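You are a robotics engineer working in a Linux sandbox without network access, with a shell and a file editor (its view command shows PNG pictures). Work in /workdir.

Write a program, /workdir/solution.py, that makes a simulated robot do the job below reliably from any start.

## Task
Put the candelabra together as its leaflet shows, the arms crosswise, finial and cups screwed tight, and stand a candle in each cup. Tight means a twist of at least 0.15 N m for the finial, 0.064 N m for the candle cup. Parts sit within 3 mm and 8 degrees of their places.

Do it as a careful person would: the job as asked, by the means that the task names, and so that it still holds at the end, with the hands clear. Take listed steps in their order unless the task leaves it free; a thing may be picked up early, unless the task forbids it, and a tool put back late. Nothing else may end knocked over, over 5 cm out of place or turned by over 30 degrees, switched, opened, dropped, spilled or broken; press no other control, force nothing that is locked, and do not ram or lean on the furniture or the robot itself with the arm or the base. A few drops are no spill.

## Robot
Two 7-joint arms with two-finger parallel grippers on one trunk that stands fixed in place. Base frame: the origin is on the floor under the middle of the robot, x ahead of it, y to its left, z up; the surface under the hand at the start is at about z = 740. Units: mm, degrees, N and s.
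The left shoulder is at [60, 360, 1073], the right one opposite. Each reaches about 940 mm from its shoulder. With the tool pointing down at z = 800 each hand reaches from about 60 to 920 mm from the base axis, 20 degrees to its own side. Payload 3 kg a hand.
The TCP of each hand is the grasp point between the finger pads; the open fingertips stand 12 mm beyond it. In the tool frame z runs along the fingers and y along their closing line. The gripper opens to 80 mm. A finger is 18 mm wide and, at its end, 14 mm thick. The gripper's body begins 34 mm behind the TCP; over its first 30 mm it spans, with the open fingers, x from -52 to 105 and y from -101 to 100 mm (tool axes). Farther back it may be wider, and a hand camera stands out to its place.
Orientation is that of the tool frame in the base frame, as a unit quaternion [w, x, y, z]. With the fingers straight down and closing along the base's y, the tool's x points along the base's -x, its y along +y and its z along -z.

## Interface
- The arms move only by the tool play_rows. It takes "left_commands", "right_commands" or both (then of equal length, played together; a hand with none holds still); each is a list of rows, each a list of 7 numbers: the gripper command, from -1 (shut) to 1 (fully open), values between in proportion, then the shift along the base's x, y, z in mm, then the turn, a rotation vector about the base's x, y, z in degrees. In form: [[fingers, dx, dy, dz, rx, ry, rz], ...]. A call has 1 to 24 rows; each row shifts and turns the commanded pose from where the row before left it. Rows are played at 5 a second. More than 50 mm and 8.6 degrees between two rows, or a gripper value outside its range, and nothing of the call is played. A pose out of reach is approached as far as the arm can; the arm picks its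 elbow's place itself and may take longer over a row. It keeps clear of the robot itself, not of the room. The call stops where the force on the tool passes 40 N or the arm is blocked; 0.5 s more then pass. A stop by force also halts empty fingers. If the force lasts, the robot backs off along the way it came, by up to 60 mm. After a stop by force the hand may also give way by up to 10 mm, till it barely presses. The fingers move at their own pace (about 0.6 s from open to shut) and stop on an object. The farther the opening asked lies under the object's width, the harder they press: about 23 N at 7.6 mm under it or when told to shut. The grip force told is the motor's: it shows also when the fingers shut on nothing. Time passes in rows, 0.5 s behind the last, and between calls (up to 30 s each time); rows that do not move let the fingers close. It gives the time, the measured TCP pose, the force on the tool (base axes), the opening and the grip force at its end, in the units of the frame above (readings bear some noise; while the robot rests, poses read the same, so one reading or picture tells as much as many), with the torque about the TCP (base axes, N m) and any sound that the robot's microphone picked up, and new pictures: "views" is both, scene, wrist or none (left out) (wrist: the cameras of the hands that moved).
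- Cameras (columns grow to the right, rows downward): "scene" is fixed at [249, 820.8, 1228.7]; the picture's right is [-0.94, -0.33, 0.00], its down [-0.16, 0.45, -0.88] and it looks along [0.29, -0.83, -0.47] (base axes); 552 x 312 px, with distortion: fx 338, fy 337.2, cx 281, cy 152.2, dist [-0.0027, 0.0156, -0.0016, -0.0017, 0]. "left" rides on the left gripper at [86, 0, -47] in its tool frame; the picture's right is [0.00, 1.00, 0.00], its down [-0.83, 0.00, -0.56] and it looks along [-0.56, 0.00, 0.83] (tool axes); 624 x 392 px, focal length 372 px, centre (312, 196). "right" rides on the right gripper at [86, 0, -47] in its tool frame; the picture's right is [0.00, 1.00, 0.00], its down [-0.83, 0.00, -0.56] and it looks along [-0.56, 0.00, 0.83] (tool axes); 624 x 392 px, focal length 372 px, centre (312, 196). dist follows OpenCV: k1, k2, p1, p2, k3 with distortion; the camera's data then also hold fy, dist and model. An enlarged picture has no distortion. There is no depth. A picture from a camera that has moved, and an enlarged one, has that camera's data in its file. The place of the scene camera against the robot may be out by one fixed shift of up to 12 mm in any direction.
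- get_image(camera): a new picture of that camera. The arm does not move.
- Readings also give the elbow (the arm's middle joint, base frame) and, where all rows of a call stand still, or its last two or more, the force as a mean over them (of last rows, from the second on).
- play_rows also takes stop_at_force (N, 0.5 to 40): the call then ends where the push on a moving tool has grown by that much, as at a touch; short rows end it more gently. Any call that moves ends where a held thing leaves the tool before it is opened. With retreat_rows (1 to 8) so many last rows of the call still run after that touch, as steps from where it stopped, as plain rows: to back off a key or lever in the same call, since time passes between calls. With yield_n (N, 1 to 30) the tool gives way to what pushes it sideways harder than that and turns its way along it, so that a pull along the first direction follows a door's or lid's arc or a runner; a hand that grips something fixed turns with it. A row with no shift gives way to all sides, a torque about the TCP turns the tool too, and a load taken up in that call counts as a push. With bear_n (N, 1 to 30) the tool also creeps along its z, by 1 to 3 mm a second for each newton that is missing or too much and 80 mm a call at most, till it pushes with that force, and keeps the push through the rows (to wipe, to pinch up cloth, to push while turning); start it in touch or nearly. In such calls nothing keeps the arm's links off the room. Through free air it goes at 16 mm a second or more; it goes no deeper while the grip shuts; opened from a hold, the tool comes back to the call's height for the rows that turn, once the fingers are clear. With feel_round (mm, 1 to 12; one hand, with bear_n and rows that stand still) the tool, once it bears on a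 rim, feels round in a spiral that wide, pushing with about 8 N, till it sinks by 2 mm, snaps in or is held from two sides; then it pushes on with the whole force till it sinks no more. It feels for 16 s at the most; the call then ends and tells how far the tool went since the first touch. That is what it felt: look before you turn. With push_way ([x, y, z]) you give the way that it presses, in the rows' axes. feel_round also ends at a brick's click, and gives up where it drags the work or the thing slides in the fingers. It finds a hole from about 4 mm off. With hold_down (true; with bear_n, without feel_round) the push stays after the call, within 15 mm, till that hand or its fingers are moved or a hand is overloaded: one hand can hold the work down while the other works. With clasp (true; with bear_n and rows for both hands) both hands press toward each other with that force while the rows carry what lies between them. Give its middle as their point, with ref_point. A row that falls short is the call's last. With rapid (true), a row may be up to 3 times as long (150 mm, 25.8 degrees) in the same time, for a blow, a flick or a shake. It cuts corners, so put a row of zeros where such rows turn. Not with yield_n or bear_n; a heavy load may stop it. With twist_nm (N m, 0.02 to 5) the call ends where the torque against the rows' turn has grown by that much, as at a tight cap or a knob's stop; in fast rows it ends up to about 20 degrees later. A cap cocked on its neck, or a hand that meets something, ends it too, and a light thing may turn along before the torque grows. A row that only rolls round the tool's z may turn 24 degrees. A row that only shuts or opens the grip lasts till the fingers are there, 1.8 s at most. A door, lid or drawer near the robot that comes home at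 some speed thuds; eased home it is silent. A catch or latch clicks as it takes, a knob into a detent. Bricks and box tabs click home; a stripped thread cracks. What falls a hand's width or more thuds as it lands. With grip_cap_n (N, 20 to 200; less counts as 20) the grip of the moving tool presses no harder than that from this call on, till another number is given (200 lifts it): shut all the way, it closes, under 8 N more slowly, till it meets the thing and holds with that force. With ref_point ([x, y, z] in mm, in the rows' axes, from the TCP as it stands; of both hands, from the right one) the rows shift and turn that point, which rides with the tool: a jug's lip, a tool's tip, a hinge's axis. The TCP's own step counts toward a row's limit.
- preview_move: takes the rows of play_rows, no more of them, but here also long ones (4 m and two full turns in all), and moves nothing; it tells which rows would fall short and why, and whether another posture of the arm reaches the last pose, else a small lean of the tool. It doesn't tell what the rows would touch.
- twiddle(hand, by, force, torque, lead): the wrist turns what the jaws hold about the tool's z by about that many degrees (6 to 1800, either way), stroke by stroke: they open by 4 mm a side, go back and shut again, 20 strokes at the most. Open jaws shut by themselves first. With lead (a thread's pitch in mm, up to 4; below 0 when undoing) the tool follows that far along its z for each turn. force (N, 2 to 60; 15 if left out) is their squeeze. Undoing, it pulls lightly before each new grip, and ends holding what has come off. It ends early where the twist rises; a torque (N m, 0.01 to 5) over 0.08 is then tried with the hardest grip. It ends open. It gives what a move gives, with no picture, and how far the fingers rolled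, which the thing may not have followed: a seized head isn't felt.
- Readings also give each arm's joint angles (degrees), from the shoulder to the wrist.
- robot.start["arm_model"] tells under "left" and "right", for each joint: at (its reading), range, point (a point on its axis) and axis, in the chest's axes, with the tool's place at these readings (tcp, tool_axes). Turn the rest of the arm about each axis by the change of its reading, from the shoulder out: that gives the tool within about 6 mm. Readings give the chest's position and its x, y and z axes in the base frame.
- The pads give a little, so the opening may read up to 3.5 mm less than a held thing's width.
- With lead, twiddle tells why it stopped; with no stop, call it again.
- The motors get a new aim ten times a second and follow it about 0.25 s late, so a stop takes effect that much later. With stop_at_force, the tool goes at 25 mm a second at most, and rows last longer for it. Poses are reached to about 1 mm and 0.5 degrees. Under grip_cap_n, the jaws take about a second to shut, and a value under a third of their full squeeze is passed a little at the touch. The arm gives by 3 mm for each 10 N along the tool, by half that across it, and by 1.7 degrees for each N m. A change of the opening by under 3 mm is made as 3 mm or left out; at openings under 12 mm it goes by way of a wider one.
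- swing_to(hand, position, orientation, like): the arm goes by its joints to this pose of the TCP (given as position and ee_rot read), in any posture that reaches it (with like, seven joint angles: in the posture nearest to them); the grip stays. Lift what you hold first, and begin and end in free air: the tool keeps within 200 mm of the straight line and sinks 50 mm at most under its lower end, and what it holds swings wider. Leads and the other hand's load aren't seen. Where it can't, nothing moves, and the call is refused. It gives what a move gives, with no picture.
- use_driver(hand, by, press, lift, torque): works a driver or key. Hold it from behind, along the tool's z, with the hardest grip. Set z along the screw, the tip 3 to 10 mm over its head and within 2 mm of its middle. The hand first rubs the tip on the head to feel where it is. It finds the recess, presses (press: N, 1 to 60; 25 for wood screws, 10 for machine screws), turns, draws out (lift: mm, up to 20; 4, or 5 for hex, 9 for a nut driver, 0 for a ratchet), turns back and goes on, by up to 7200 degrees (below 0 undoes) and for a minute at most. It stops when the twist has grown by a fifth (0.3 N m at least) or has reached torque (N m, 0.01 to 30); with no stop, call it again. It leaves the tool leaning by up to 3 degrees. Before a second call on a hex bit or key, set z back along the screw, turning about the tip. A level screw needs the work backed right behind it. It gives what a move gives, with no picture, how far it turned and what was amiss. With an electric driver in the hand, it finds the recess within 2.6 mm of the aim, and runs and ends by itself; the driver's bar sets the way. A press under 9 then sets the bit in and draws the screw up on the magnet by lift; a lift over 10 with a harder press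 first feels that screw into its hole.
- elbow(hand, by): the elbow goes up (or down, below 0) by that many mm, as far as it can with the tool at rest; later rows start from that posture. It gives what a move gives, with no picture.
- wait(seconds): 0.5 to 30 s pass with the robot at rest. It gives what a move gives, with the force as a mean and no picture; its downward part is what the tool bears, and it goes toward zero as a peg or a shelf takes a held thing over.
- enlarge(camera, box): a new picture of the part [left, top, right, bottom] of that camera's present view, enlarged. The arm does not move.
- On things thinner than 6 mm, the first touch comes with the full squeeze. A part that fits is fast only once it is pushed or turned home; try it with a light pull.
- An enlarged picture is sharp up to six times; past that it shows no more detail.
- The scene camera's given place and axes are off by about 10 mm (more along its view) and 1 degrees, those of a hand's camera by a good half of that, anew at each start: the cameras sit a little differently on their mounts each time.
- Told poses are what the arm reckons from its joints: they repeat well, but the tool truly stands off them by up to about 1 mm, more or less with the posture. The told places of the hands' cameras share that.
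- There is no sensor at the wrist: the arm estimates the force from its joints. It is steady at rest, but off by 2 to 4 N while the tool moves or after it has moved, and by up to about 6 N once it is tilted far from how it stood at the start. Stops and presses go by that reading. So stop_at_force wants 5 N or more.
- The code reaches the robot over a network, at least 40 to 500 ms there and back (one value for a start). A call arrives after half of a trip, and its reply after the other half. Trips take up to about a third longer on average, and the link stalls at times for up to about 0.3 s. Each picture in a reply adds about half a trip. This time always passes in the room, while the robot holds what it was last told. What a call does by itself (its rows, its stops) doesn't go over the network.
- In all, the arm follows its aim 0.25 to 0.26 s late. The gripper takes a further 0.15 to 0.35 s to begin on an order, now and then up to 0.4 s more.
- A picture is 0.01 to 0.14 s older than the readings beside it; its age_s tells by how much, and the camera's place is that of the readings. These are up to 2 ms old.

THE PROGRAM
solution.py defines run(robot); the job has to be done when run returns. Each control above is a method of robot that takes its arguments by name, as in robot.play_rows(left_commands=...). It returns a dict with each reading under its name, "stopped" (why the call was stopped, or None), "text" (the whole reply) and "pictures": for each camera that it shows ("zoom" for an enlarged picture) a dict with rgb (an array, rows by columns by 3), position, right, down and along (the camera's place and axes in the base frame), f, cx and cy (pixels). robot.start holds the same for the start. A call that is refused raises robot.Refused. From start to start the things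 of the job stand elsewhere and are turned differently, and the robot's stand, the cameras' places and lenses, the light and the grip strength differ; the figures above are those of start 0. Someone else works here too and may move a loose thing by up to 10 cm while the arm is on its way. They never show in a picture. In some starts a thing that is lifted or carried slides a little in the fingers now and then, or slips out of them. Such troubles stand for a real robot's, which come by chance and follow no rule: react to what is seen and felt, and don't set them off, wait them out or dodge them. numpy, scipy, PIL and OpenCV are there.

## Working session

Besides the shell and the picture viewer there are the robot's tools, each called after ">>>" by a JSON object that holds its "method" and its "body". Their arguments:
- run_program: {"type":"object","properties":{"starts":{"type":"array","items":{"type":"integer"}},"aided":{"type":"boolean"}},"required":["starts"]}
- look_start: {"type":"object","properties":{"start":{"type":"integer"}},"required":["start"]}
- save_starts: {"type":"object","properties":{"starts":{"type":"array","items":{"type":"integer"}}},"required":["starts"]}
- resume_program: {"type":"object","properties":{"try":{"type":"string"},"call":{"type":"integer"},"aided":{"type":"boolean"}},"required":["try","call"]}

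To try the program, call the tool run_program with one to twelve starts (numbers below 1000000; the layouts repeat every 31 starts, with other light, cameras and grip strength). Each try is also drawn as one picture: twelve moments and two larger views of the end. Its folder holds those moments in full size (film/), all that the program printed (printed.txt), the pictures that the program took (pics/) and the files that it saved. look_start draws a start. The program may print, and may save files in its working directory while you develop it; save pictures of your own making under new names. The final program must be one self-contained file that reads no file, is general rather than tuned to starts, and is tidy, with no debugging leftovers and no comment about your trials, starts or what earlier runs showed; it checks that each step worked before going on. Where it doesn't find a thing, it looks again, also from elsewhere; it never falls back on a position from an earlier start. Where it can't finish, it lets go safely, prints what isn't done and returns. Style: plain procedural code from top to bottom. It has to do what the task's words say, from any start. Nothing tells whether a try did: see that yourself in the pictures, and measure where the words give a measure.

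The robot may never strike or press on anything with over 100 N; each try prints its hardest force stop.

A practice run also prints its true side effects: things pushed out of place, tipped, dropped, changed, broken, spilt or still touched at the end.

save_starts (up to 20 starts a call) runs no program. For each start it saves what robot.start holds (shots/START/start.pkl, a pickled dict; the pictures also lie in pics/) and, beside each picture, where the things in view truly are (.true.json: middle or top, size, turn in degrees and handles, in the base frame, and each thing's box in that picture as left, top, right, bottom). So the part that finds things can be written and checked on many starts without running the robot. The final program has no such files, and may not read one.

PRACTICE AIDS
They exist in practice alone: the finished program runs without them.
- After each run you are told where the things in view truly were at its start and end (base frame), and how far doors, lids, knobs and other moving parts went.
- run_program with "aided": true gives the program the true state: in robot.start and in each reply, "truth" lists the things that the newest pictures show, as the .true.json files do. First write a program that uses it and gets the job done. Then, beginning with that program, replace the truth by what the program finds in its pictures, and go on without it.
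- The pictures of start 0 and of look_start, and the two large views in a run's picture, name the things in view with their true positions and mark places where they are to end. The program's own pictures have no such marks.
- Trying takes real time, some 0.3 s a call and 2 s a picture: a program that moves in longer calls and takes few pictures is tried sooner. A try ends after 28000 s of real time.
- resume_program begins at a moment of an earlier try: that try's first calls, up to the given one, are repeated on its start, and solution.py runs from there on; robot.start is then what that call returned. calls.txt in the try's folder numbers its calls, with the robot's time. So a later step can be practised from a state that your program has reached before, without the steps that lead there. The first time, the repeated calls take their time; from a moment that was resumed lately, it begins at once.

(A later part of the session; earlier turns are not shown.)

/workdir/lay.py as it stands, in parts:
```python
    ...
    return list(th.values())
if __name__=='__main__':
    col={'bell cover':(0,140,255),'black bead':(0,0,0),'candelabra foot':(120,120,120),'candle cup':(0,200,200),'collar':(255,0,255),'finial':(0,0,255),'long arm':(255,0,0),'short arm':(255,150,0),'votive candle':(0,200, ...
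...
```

View /workdir/lay.png

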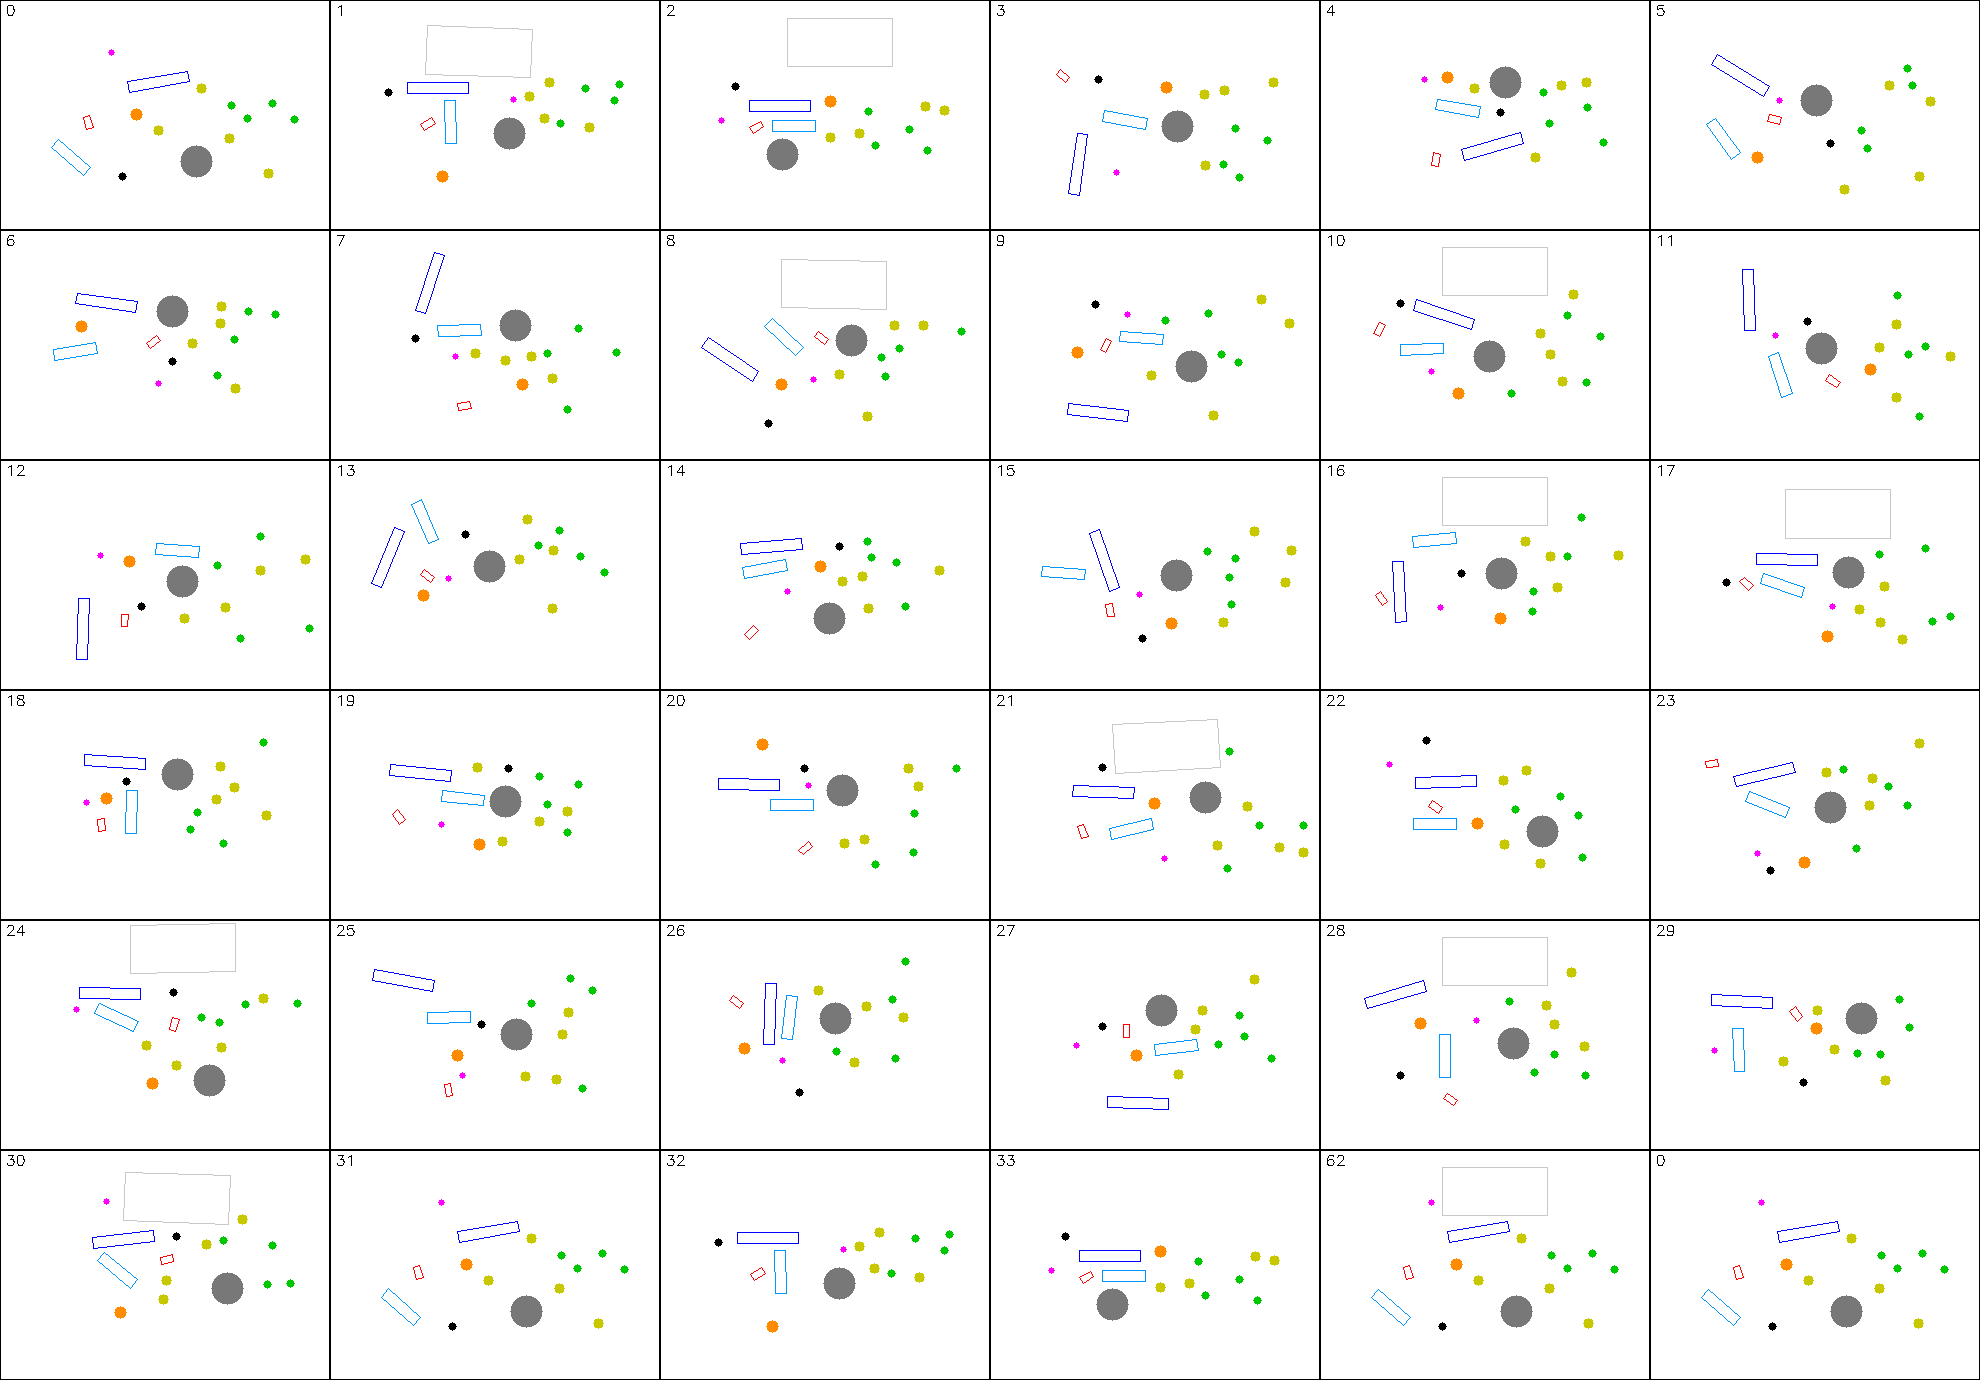

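View /workdir/sc_a.png

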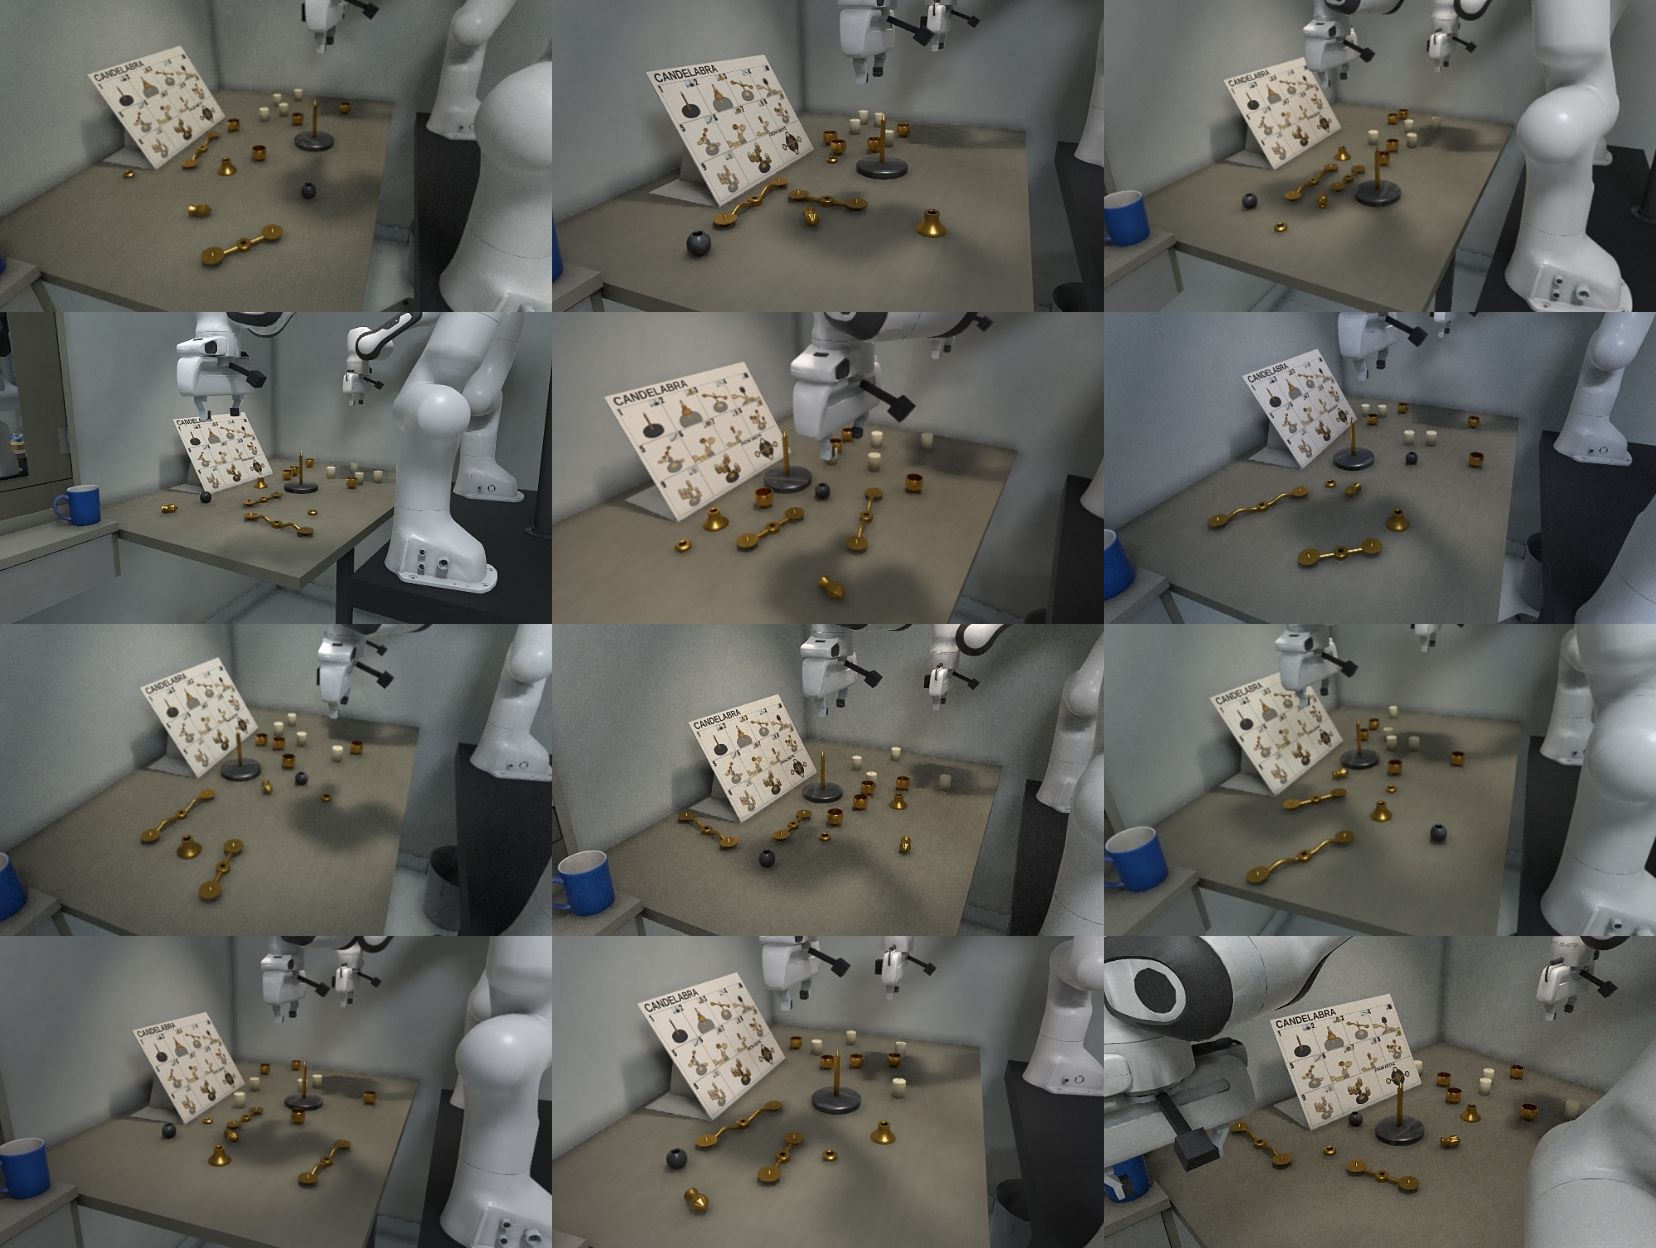

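```bash
cd /workdir; mkdir -p dev; cat > dev/lib0.py <<'E'
import numpy as np, cv2, pickle, json
from scipy.spatial.transform import Rotation as Rot
S={}
def upd(r):
    S.update({k:v for k,v in r.items() if k not in('pictures',)})
    return r
def pose(h):
    q=S[h+'_ee_rot']
    return np.array(S[h+'_position'],float), Rot.from_quat([q[1],q[2],q[3],q[0]]).as_matrix()
def down(yaw=0,pitch=0):
    return Rot.from_euler('z',yaw,degrees=True).as_matrix()@Rot.from_euler('y',-pitch,degrees=True).as_matrix()@np.diag([-1.,1,-1])
G={'left':1.0,'right':1.0}
CMD={}
def move(robot,h,p,R=None,g=None,step=40,rstep=8,**kw):
    p0,R0=pose(h)
    if R is None:R=R0
    if g is not None:G[h]=g
    d=np.array(p,float)-p0; rv=np.degrees(Rot.from_matrix(R@R0.T).as_rotvec())
    n=int(max(1,np.ceil(np.linalg.norm(d)/step),np.ceil(np.linalg.norm(rv)/rstep)))
    rows=[[G[h],*(d/n),*(rv/n)]]*n
    rows=[[float(x) for x in r] for r in rows]
    for i in range(0,n,24):
        r=upd(robot.play_rows(**{h+'_commands':rows[i:i+24]},**kw))
        if r['stopped']: print('stopped',r['stopped']);break
    return r
def save(name,pic):
    cv2.imwrite(name+'.png',pic['rgb'][...,::-1])
    json.dump({k:(np.asarray(v).tolist()) for k,v in pic.items() if k!='rgb'},open(name+'.json','w'))
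def proj(pic,P):
    d=np.asarray(P,float)-pic['position']
    z=d@pic['along']
    return np.stack([pic['cx']+pic['f']*(d@pic['right'])/z,pic['cy']+pic['f']*(d@pic['down'])/z],-1)
def zoom(robot,h,pic,P,w):
    u,v=proj(pic,P); hh=w*392/624
    u=np.clip(u,w/2,624-w/2);v=np.clip(v,hh/2,392-hh/2)
    return robot.enlarge(camera=h,box=[int(u-w/2),int(v-hh/2),int(u+w/2),int(v+hh/2)])['pictures']['zoom']
def look_pose(target,dist,yaw,elev):
    # camera looks at target from dist with elevation elev (deg) heading yaw
    pitch=(90-elev)-34.3
    R=down(yaw,pitch)
    al=R@np.array([-0.5635,0,0.8261])
    c=np.array(target,float)-al*dist
    return c-R@np.array([86,0,-47.]),R
E
cat > dev/e1.py <<'E'
def run(robot):
    upd(robot.start)
    h='left'
    p,R=look_pose([940,-40,880],420,0,30)
    print(p)
    r=move(robot,h,p,R,views='wrist'); print(r['text'])
    pic=r['pictures']['left']; save('leaf',pic)
    k=0
    for y0 in (0,90,180):
        for x0 in (60,200,340):
            r=robot.enlarge(camera='left',box=[x0,y0,x0+220,y0+138]); save(f'z{k}',r['pictures']['zoom']);k+=1
    print(r['text'])
E
cat dev/lib0.py dev/e1.py > solution.py
```

```text
(no output)
```

>>> {"method": "run_program", "body": {"starts": [0], "aided": true}}

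```text
start 0: the program ran to its end; ended at 4 s after 10 calls; force stops 0; side effects: none; picture: runs/004_start0/film.png
truly, at the start (base frame, mm): candelabra foot middle [473.0, -125.0, 813.0], turned 38.0 degrees; bell cover middle [663.0, 113.0, 758.0], turned -69.0 degrees; long arm middle [793.0, 25.0, 752.0], turned -80.0 degrees; black bead middle [414.0, 169.0, 758.0], turned -18.0 degrees; short arm middle [490.0, 376.0, 751.0], turned -131.0 degrees; collar middle [911.0, 216.0, 746.0], turned -116.0 degrees; votive candle middle [700.0, -264.0, 763.0], turned -98.0 degrees; votive candle middle [646.0, -329.0, 763.0], turned 46.0 degrees; votive candle middle [707.0, -431.0, 763.0], turned 80.0 degrees; votive candle middle [642.0, -516.0, 763.0], turned 11.0 degrees; finial middle [629.0, 307.0, 753.0], turned 16.0 degrees; candle cup middle [600.0, 27.0, 759.0], turned -20.0 degrees; candle cup middle [568.0, -259.0, 759.0], turned -1.0 degrees; candle cup middle [425.0, -412.0, 759.0], turned -144.0 degrees; candle cup middle [767.0, -146.0, 759.0], turned -3.0 degrees
truly, at the end (base frame, mm): candelabra foot middle [473.0, -125.0, 813.0], turned 38.0 degrees; bell cover middle [663.0, 113.0, 758.0], turned -69.0 degrees; long arm middle [793.0, 25.0, 752.0], turned -80.0 degrees; black bead middle [414.0, 169.0, 758.0], turned -18.0 degrees; short arm middle [490.0, 376.0, 751.0], turned -131.0 degrees; collar middle [911.0, 216.0, 746.0], turned -116.0 degrees; votive candle middle [700.0, -264.0, 763.0], turned -98.0 degrees; votive candle middle [646.0, -329.0, 763.0], turned 46.0 degrees; votive candle middle [707.0, -431.0, 763.0], turned 80.0 degrees; votive candle middle [642.0, -516.0, 763.0], turned 11.0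 degrees; finial middle [629.0, 307.0, 753.0], turned 16.0 degrees; candle cup middle [600.0, 27.0, 759.0], turned -20.0 degrees; candle cup middle [568.0, -259.0, 759.0], turned -1.0 degrees; candle cup middle [425.0, -412.0, 759.0], turned -144.0 degrees; candle cup middle [767.0, -146.0, 759.0], turned -3.0 degrees; candelabra leaflet middle [954.0, -40.0, 873.0], turned -90.0 degrees
[ 674.15347887  -40.         1084.9494512 ]
time_s: 2.3
left_position: [674.4, -39.8, 1084.2]
left_ee_rot: [0.222, -0.001, 0.975, 0.002]
left_ft_force: [-1.1, 0.4, -1.8]
left_ft_torque: [0.1, -0.02, -0.06]
left_grip_width: 80.2
left_gripper_force: 0.0
left_joint angles: [30.1, 22.4, 6.3, 92.8, -24.1, 46.3, 49.6]
left_elbow: [224.9, 254.0, 1333.9]
right_position: [459.8, -398.9, 1092.4]
right_ee_rot: [0.0, 0.0, 1.0, 0.0]
right_ft_force: [-1.1, 0.3, -0.6]
right_ft_torque: [-0.2, -0.07, 0.11]
right_grip_width: 80.2
right_gripper_force: 0.1
right_joint angles: [-5.4, -26.7, -0.1, 142.5, 0.0, 64.1, -5.5]
right_elbow: [-8.1, -354.0, 1392.0]
left joints allow a turn about the tool's z of: [270.0, -70.0]
chest position: [0.2, -0.1, 1073.0]
chest axes: [[1.0, -0.0001, -0.0001], [0.0001, 1.0, 0.0], [0.0001, 0.0, 1.0]]
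2.84 times; it has an f, cx and cy of its own
```

```bash
cd /workdir; ls runs/004_start0 runs/004_start0/*/; cat runs/004_start0/calls.txt | cut -c1-200; cd runs/004_start0; python3 -c "
import cv2,numpy as np,glob
f=glob.glob('**/z0.png',recursive=True)[0];d=f[:-6]
ims=[cv2.imread(d+f'z{k}.png')[::-1,::-1] for k in range(8,-1,-1)]
print(ims[0].shape)
cv2.imwrite('/workdir/v.png',np.vstack([np.hstack(ims[i:i+3]) for i in range(0,9,3)]))
"
```

```text
runs/004_start0:
calls.txt
film
film.png
leaf.json
leaf.png
pics
printed.txt
solution.py
z0.json
z0.png
z1.json
z1.png
z2.json
z2.png
z3.json
z3.png
z4.json
z4.png
z5.json
z5.png
z6.json
z6.png
z7.json
z7.png
z8.json
z8.png

runs/004_start0/film/:
00_0s.png
01_0s.png
02_0s.png
03_0s.png
04_0s.png
05_0s.png
06_4s.png
07_4s.png
08_4s.png
09_4s.png
10_4s.png
11_4s.png

runs/004_start0/pics/:
000_left.json
000_left.png
000_right.json
000_right.png
000_scene.json
000_scene.png
001_left.json
001_left.png
002_zoom.json
002_zoom.png
003_zoom.json
003_zoom.png
004_zoom.json
004_zoom.png
005_zoom.json
005_zoom.png
006_zoom.json
006_zoom.png
007_zoom.json
007_zoom.png
008_zoom.json
008_zoom.png
009_zoom.json
009_zoom.png
010_zoom.json
010_zoom.png
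1 2.3 s play_rows
2 2.5 s enlarge
3 2.6 s enlarge
4 2.7 s enlarge
5 2.9 s enlarge
6 3.0 s enlarge
7 3.1 s enlarge
8 3.2 s enlarge
9 3.4 s enlarge
10 3.5 s enlarge
(392, 624, 3)
```

View /workdir/v.png

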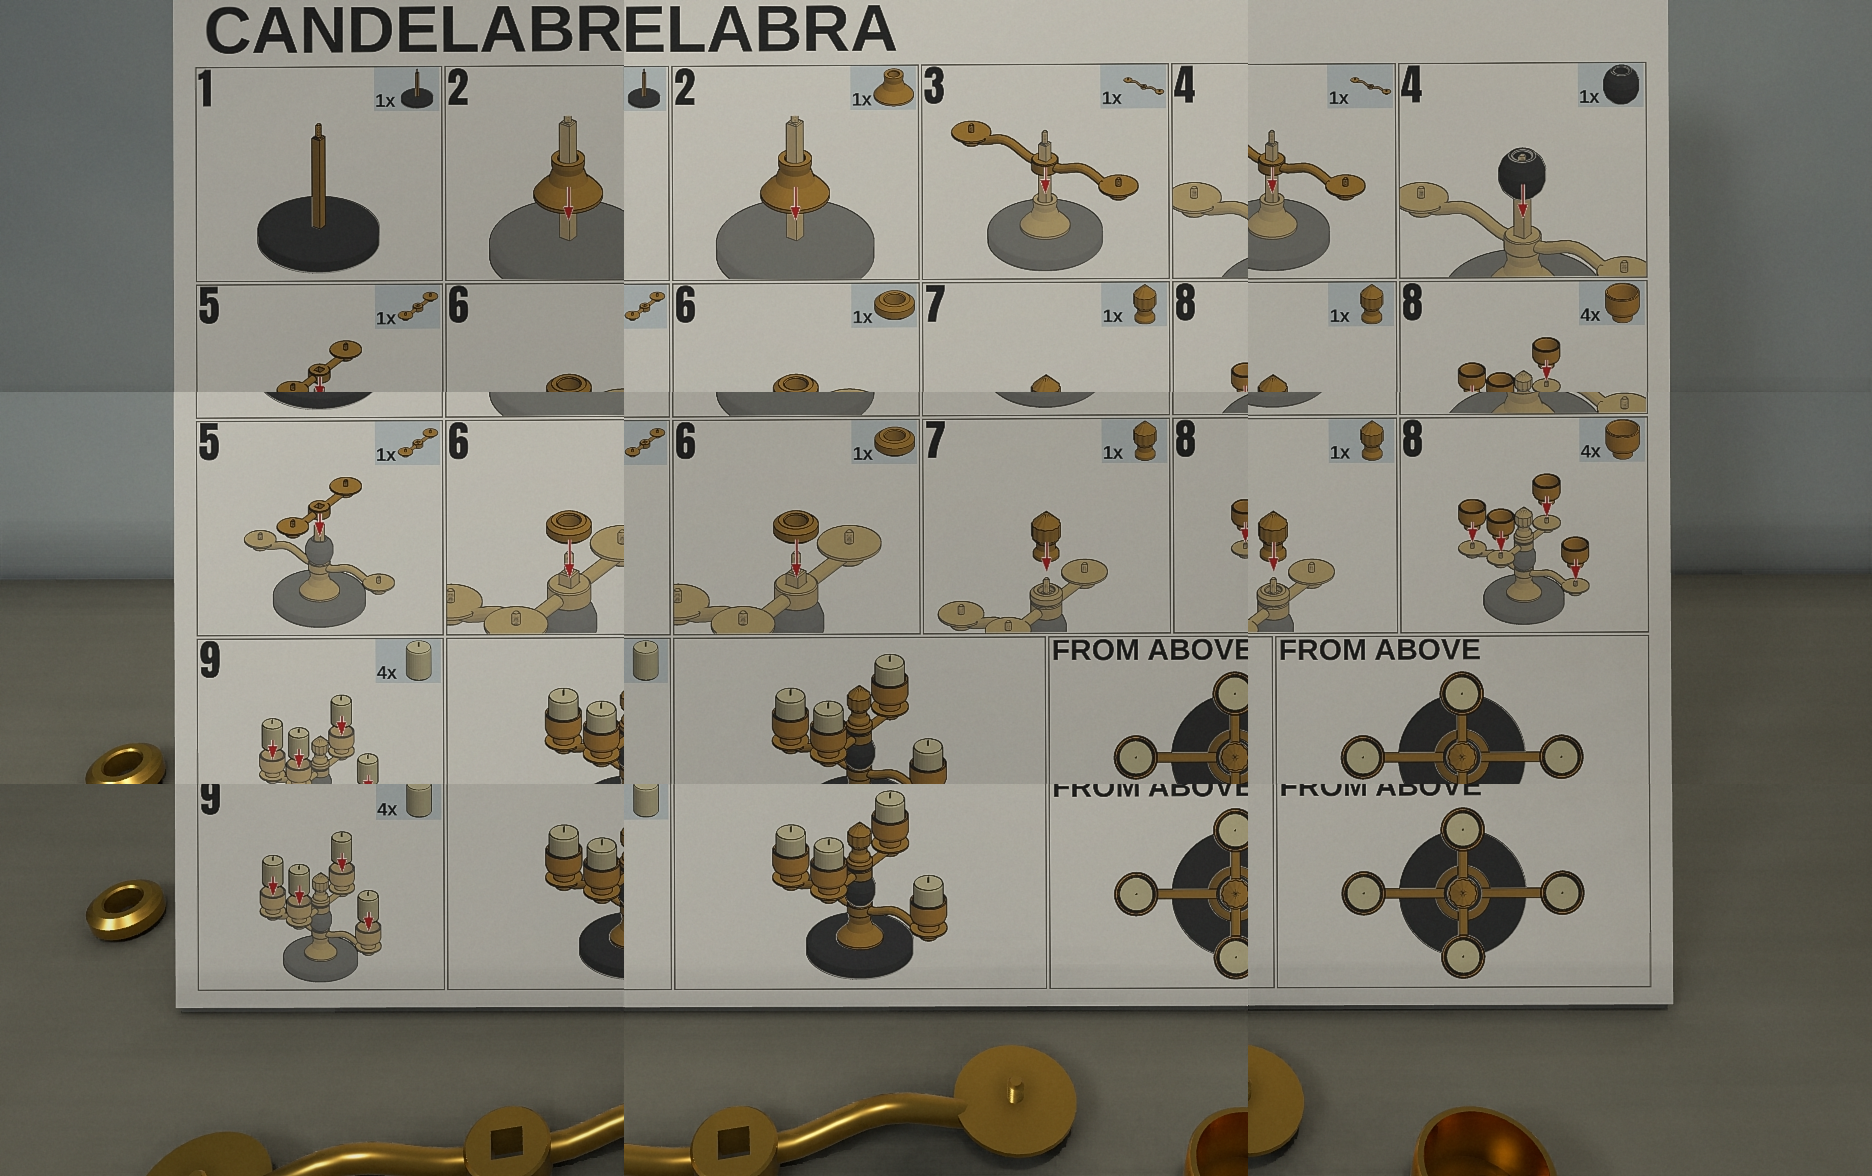

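```bash
cd /workdir; cat > dev/e2.py <<'E'
def run(robot):
    upd(robot.start)
    def shot(h,name,T,dist,yaw,elev,w):
        p,R=look_pose(T,dist,yaw,elev)
        p0,_=pose(h)
        r=move(robot,h,[p0[0],p0[1],max(p0[2],1000)])
        r=move(robot,h,[p[0],p[1],max(p[2],1000)],R)
        r=move(robot,h,p,R)
        r=upd(robot.wait(seconds=0.5))
        pic=robot.get_image(camera=h)['pictures'][h]
        print(name,p.round(),pose(h)[0])
        save(name+'_full',pic)
        save(name,zoom(robot,h,pic,T,w))
        return pic
    shot('left','bell_s',[663,113,758],260,0,20,140)
    shot('left','fin_t',[629,307,753],200,0,88,150)
    shot('left','fin_s',[629,307,753],260,-74,20,110)
    shot('left','fin_e',[629,307,753],260,16,20,110)
    shot('left','short_s',[490,376,751],280,-41,20,260)
    shot('left','short_t',[490,376,751],220,-41,88,330)
    shot('left','long_t',[793,25,752],260,10,70,380)
    shot('left','bead_s',[414,169,758],260,-60,20,120)
    shot('left','collar_s',[911,216,746],280,0,20,104)
    shot('left','cup_t',[600,27,759],200,0,88,150)
    move(robot,'left',[450,400,1050],down())
    pic=shot('right','foot_s',[473,-125,815],330,60,20,330)
    save('post_s',zoom(robot,'right',pic,[473,-125,870],104))
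    shot('right','post_t',[473,-125,875],180,0,88,104)
    shot('right','cup_s',[568,-259,759],260,30,20,120)
    shot('right','candle_s',[707,-431,763],260,0,20,130)
    shot('right','long_s',[793,25,752],420,40,20,240)
E
cat dev/lib0.py dev/e2.py > solution.py
cat > dev/mont.py <<'E'
import sys,cv2,numpy as np
def mont(files,out='/workdir/v.png',cols=3,flip=False,scale=1.0,label=True):
    ims=[]
    for f in files:
        i=cv2.imread(f) if isinstance(f,str) else f
        if flip:i=i[::-1,::-1].copy()
        if scale!=1:i=cv2.resize(i,None,fx=scale,fy=scale,interpolation=cv2.INTER_AREA if scale<1 else cv2.INTER_CUBIC)
        if label and isinstance(f,str):cv2.putText(i,f.split('/')[-1][:-4],(4,14),0,0.5,(255,255,0),1)
        ims.append(i)
    H=max(i.shape[0] for i in ims);W=max(i.shape[1] for i in ims)
    ims=[cv2.copyMakeBorder(i,0,H-i.shape[0],0,W-i.shape[1],0) for i in ims]
    while len(ims)%cols:ims.append(ims[0]*0)
    cv2.imwrite(out,np.vstack([np.hstack(ims[i:i+cols]) for i in range(0,len(ims),cols)]))
if __name__=='__main__':
    import argparse
    a=argparse.ArgumentParser();a.add_argument('f',nargs='+');a.add_argument('-c',type=int,default=3);a.add_argument('-r',action='store_true');a.add_argument('-s',type=float,default=1)
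    a=a.parse_args();mont(a.f,cols=a.c,flip=a.r,scale=a.s)
E
```

```text
(no output)
```

>>> {"method": "run_program", "body": {"starts": [0]}}

```text
start 0: the program ran to its end; ended at 104 s after 92 calls; force stops 0; side effects: none; picture: runs/005_start0/film.png
truly, at the start (base frame, mm): candelabra foot middle [473.0, -125.0, 813.0], turned 38.0 degrees; bell cover middle [663.0, 113.0, 758.0], turned -69.0 degrees; long arm middle [793.0, 25.0, 752.0], turned -80.0 degrees; black bead middle [414.0, 169.0, 758.0], turned -18.0 degrees; short arm middle [490.0, 376.0, 751.0], turned -131.0 degrees; collar middle [911.0, 216.0, 746.0], turned -116.0 degrees; votive candle middle [700.0, -264.0, 763.0], turned -98.0 degrees; votive candle middle [646.0, -329.0, 763.0], turned 46.0 degrees; votive candle middle [707.0, -431.0, 763.0], turned 80.0 degrees; votive candle middle [642.0, -516.0, 763.0], turned 11.0 degrees; finial middle [629.0, 307.0, 753.0], turned 16.0 degrees; candle cup middle [600.0, 27.0, 759.0], turned -20.0 degrees; candle cup middle [568.0, -259.0, 759.0], turned -1.0 degrees; candle cup middle [425.0, -412.0, 759.0], turned -144.0 degrees; candle cup middle [767.0, -146.0, 759.0], turned -3.0 degrees
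truly, at the end (base frame, mm): candelabra foot middle [473.0, -125.0, 813.0], turned 38.0 degrees; bell cover middle [663.0, 113.0, 758.0], turned -69.0 degrees; long arm middle [793.0, 25.0, 752.0], turned -80.0 degrees; black bead middle [414.0, 169.0, 758.0], turned -18.0 degrees; short arm middle [490.0, 376.0, 751.0], turned -131.0 degrees; collar middle [911.0, 216.0, 746.0], turned -116.0 degrees; votive candle middle [700.0, -264.0, 763.0], turned -98.0 degrees; votive candle middle [646.0, -329.0, 763.0], turned 46.0 degrees; votive candle middle [707.0, -431.0, 763.0], turned 80.0 degrees; votive candle middle [642.0, -516.0, 763.0], turned 11.0 degrees; finial middle [629.0, 307.0, 753.0], turned 16.0 degrees; candle cup middle [600.0, 27.0, 759.0], turned -20.0 degrees; candle cup middle [568.0, -259.0, 759.0], turned -1.0 degrees; candle cup middle [425.0, -412.0, 759.0], turned -144.0 degrees; candle cup middle [767.0, -146.0, 759.0], turned -3.0 degrees; candelabra leaflet middle [954.0, -40.0, 873.0], turned -90.0 degrees
bell_s [516. 113. 859.] [516.1 113.6 858.4]
fin_t [670. 307. 867.] [669.7 306.7 867.8]
fin_s [588. 448. 854.] [588.5 448.2 853.6]
fin_e [488. 266. 854.] [487.5 265.7 854.8]
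short_s [365. 485. 859.] [365.2 484.8 859.3]
short_t [520. 350. 885.] [521.2 351.2 885.1]
long_t [776.  22. 930.] [733.4  75.9 996.3]
bead_s [340. 296. 859.] [357.  287.5 996.2]
collar_s [745. 216. 854.] [744.9 216.1 853.9]
cup_t [641.  27. 873.] [640.3  26.2 873.2]
foot_s [ 367. -309.  940.] [ 368.4 -308.7  955.2]
post_t [ 514. -125.  969.] [ 514.9 -124.5  968.9]
cup_s [ 441. -333.  860.] [ 440.6 -331.9  860.3]
candle_s [ 560. -431.  864.] [ 559.7 -431.1  864.3]
long_s [ 565. -166.  908.] [ 564.9 -166.9  907.7]
```

```bash
cd /workdir/runs/005_start0; python3 ../../dev/mont.py -r bell_s.png fin_t.png fin_s.png fin_e.png short_s.png short_t.png long_s.png bead_s.png collar_s.png cup_t.png foot_s.png post_s.png post_t.png cup_s.png candle_s.png
```

```text
(no output)
```

View /workdir/v.png

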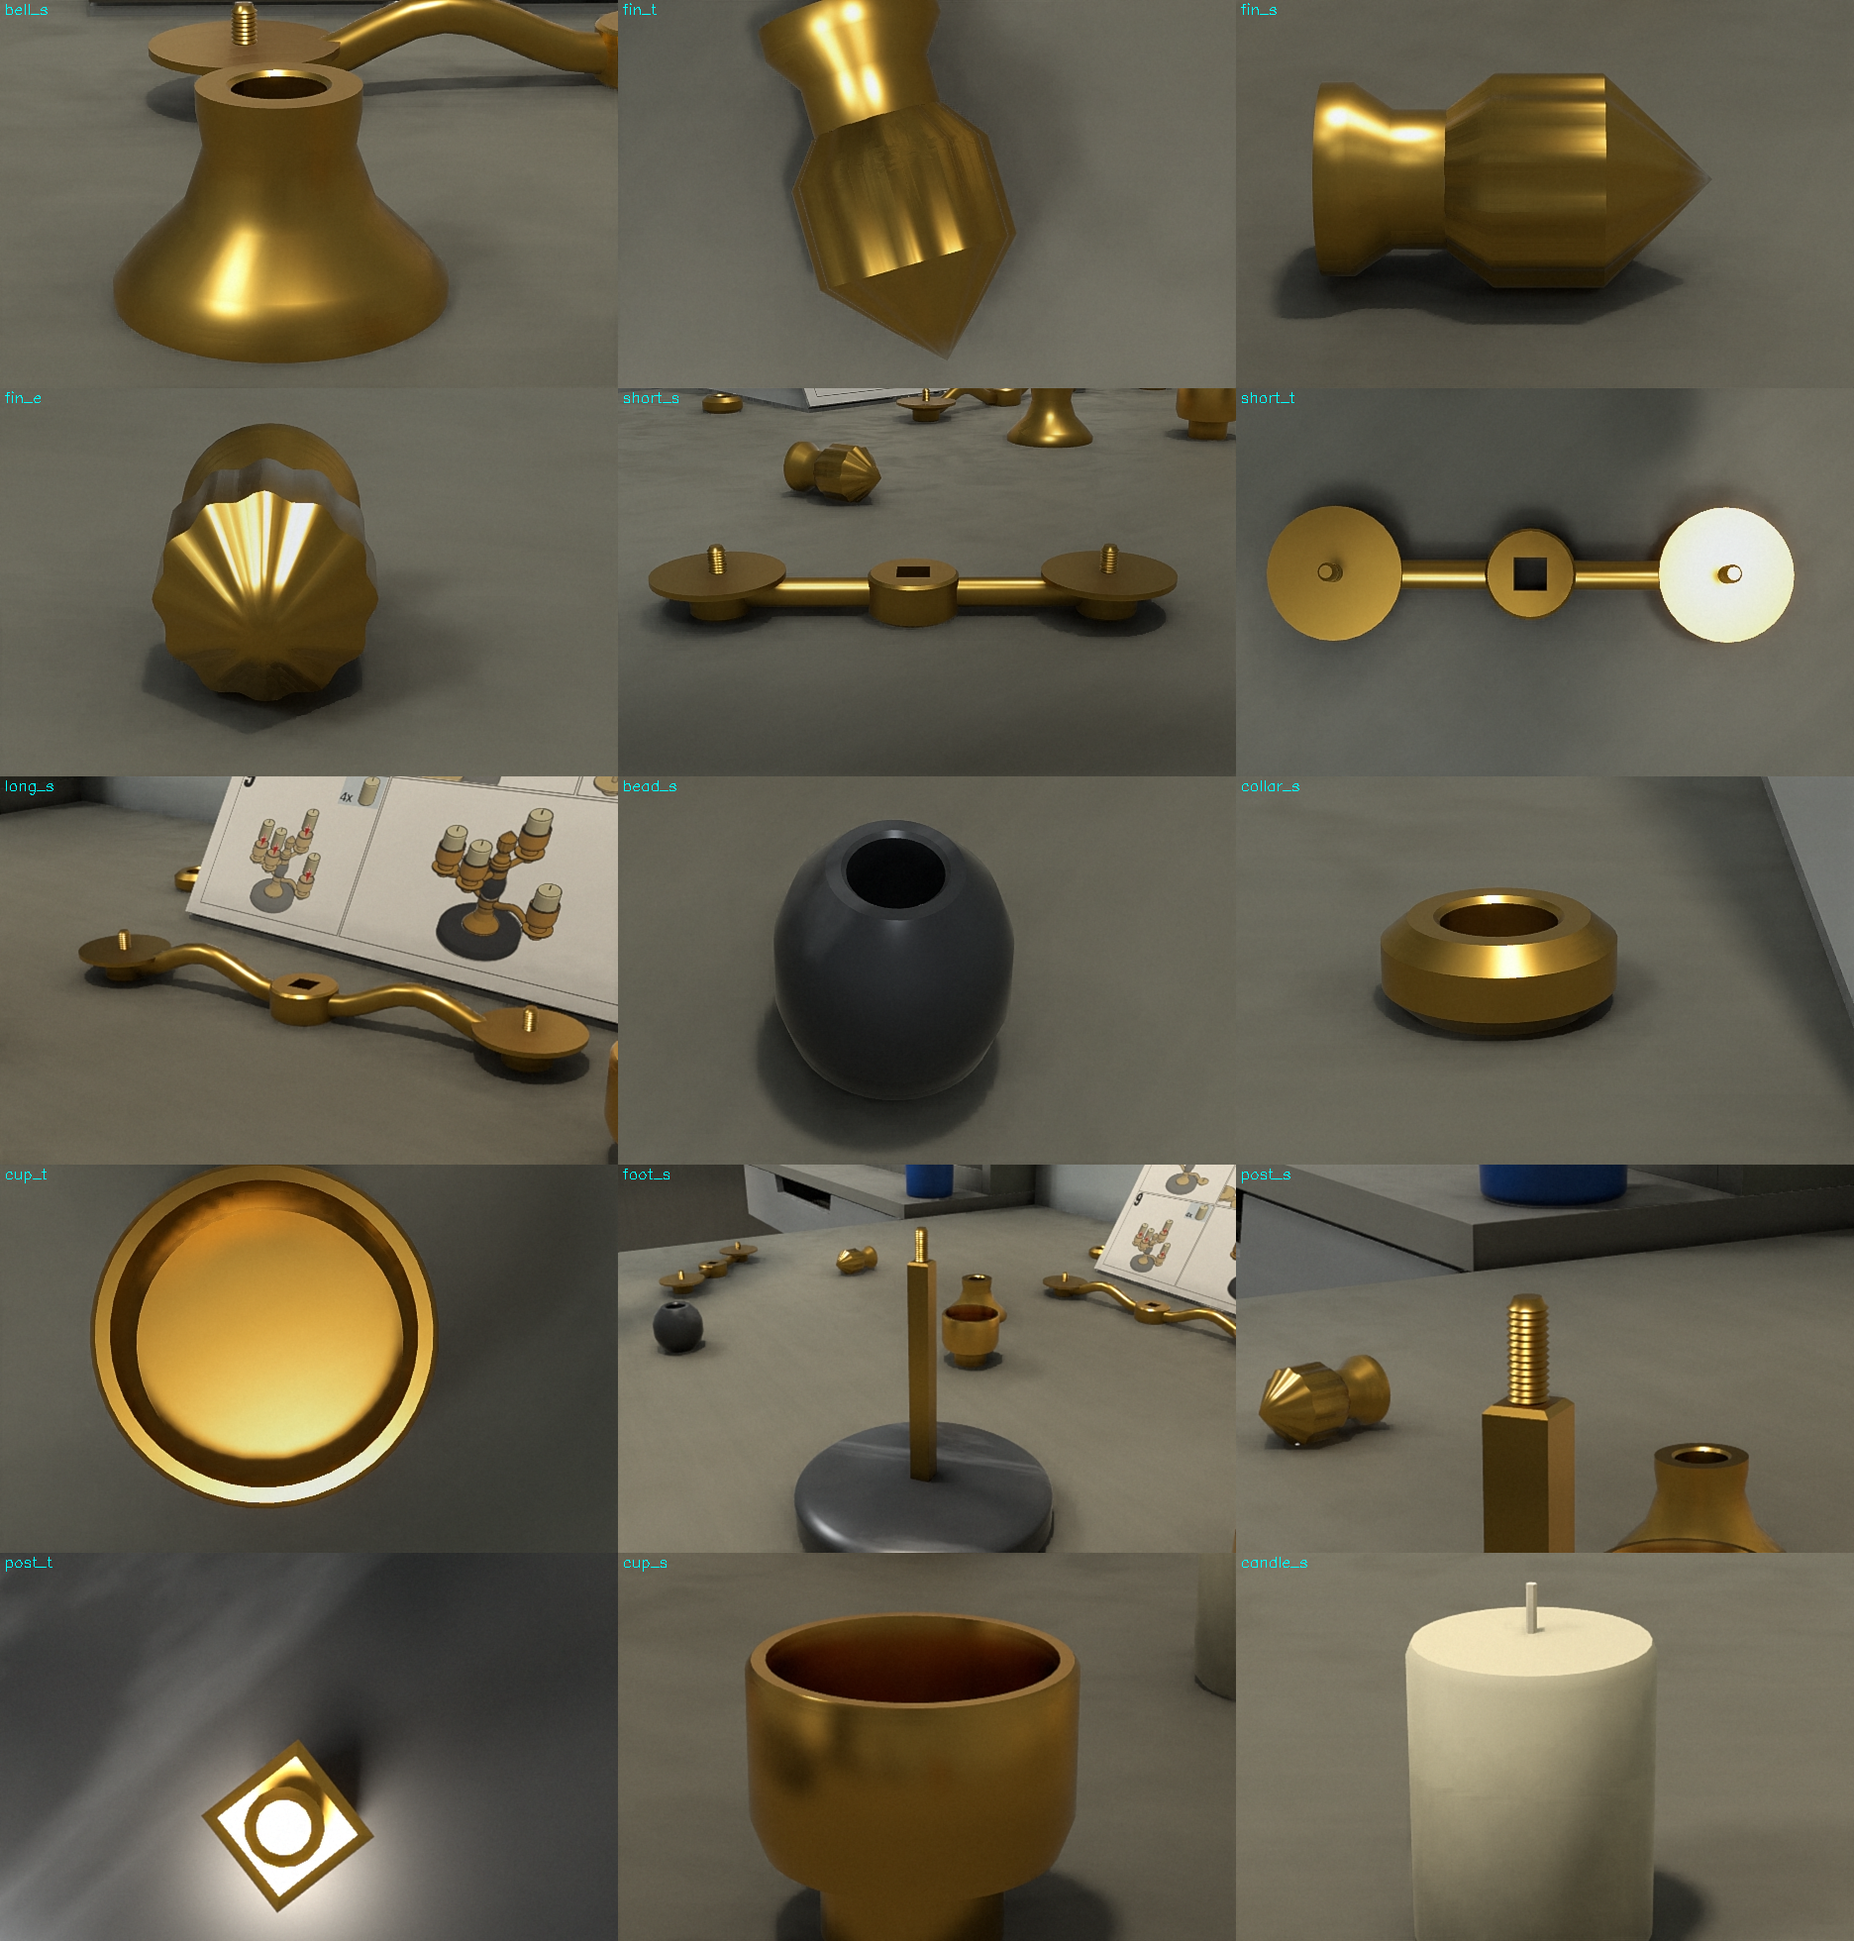

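```bash
cd /workdir; cat >> dev/lib0.py <<'E'
def brief(r,h):
    extra=[l for l in r['text'].split('\n') if not l.startswith(('left_','right_','chest','time_s','left joints','right joints'))]
    print('  t',r['time_s'],h,r[h+'_position'],'F',r[h+'_ft_force'],'T',r[h+'_ft_torque'],'w',r[h+'_grip_width'],r[h+'_gripper_force'],r['stopped'],extra)
def grip(robot,h,g,**kw):
    G[h]=g
    r=upd(robot.play_rows(**{h+'_commands':[[g,0,0,0,0,0,0]]},**kw)); brief(r,h); return r
def W(w): return w/40-1
def shot(robot,h,name,T,dist,yaw,elev,w,safe=1000):
    p,R=look_pose(T,dist,yaw,elev)
    p0,_=pose(h)
    if safe:
        r=move(robot,h,[p0[0],p0[1],max(p0[2],safe)])
        r=move(robot,h,[p[0],p[1],max(p[2],safe)],R)
    r=move(robot,h,p,R)
    r=upd(robot.wait(seconds=0.5))
    pic=robot.get_image(camera=h)['pictures'][h]
    print(name,p.round(),pose(h)[0])
    save(name+'_full',pic)
    if w: save(name,zoom(robot,h,pic,T,w))
    return pic
E
cat > dev/e3.py <<'E'
def run(robot):
    upd(robot.start)
    print(robot.start.keys()); print(robot.start['truth'])
    move(robot,'right',[520,-300,1000],down(0))
    shot(robot,'left','hand_side',[500,-300,1050],400,-90,0,330,0)
    move(robot,'right',[520,-300,1000],down(90))
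    pic=robot.get_image(camera='left')['pictures']['left']; save('hand_front',zoom(robot,'left',pic,[520,-300,1050],330))
    move(robot,'right',[520,-300,1000],down(-90))
    pic=robot.get_image(camera='left')['pictures']['left']; save('hand_back',zoom(robot,'left',pic,[520,-300,1050],330))
    move(robot,'right',[520,-300,1000],down(0),g=-1)
    pic=robot.get_image(camera='left')['pictures']['left']; save('finger_side',zoom(robot,'left',pic,[520,-300,1020],110))
    move(robot,'right',[450,-450,1050],down(0),g=1)
    h='left'
    move(robot,h,[663,113,950],down(0))
    r=move(robot,h,[663,113,776],views='wrist'); brief(r,h); print(r['text']); print(r.keys())
    grip(robot,h,-1,views='wrist')
    r=move(robot,h,[663,113,950],views='wrist'); brief(r,h)
    r=move(robot,h,[473,-125,935],views='wrist'); brief(r,h); print(r['truth'])
    r=move(robot,h,[473,-125,830],stop_at_force=8,views='both'); brief(r,h);print(r['text'])
    p,_=pose(h)
    r=move(robot,h,p+[0,0,2]); brief(r,h)
    r=grip(robot,h,W(50),views='wrist')
    r=move(robot,h,[473,-125,950],views='wrist'); brief(r,h); print(r['truth'])
E
cat dev/lib0.py dev/e3.py > solution.py
```

```text
(no output)
```

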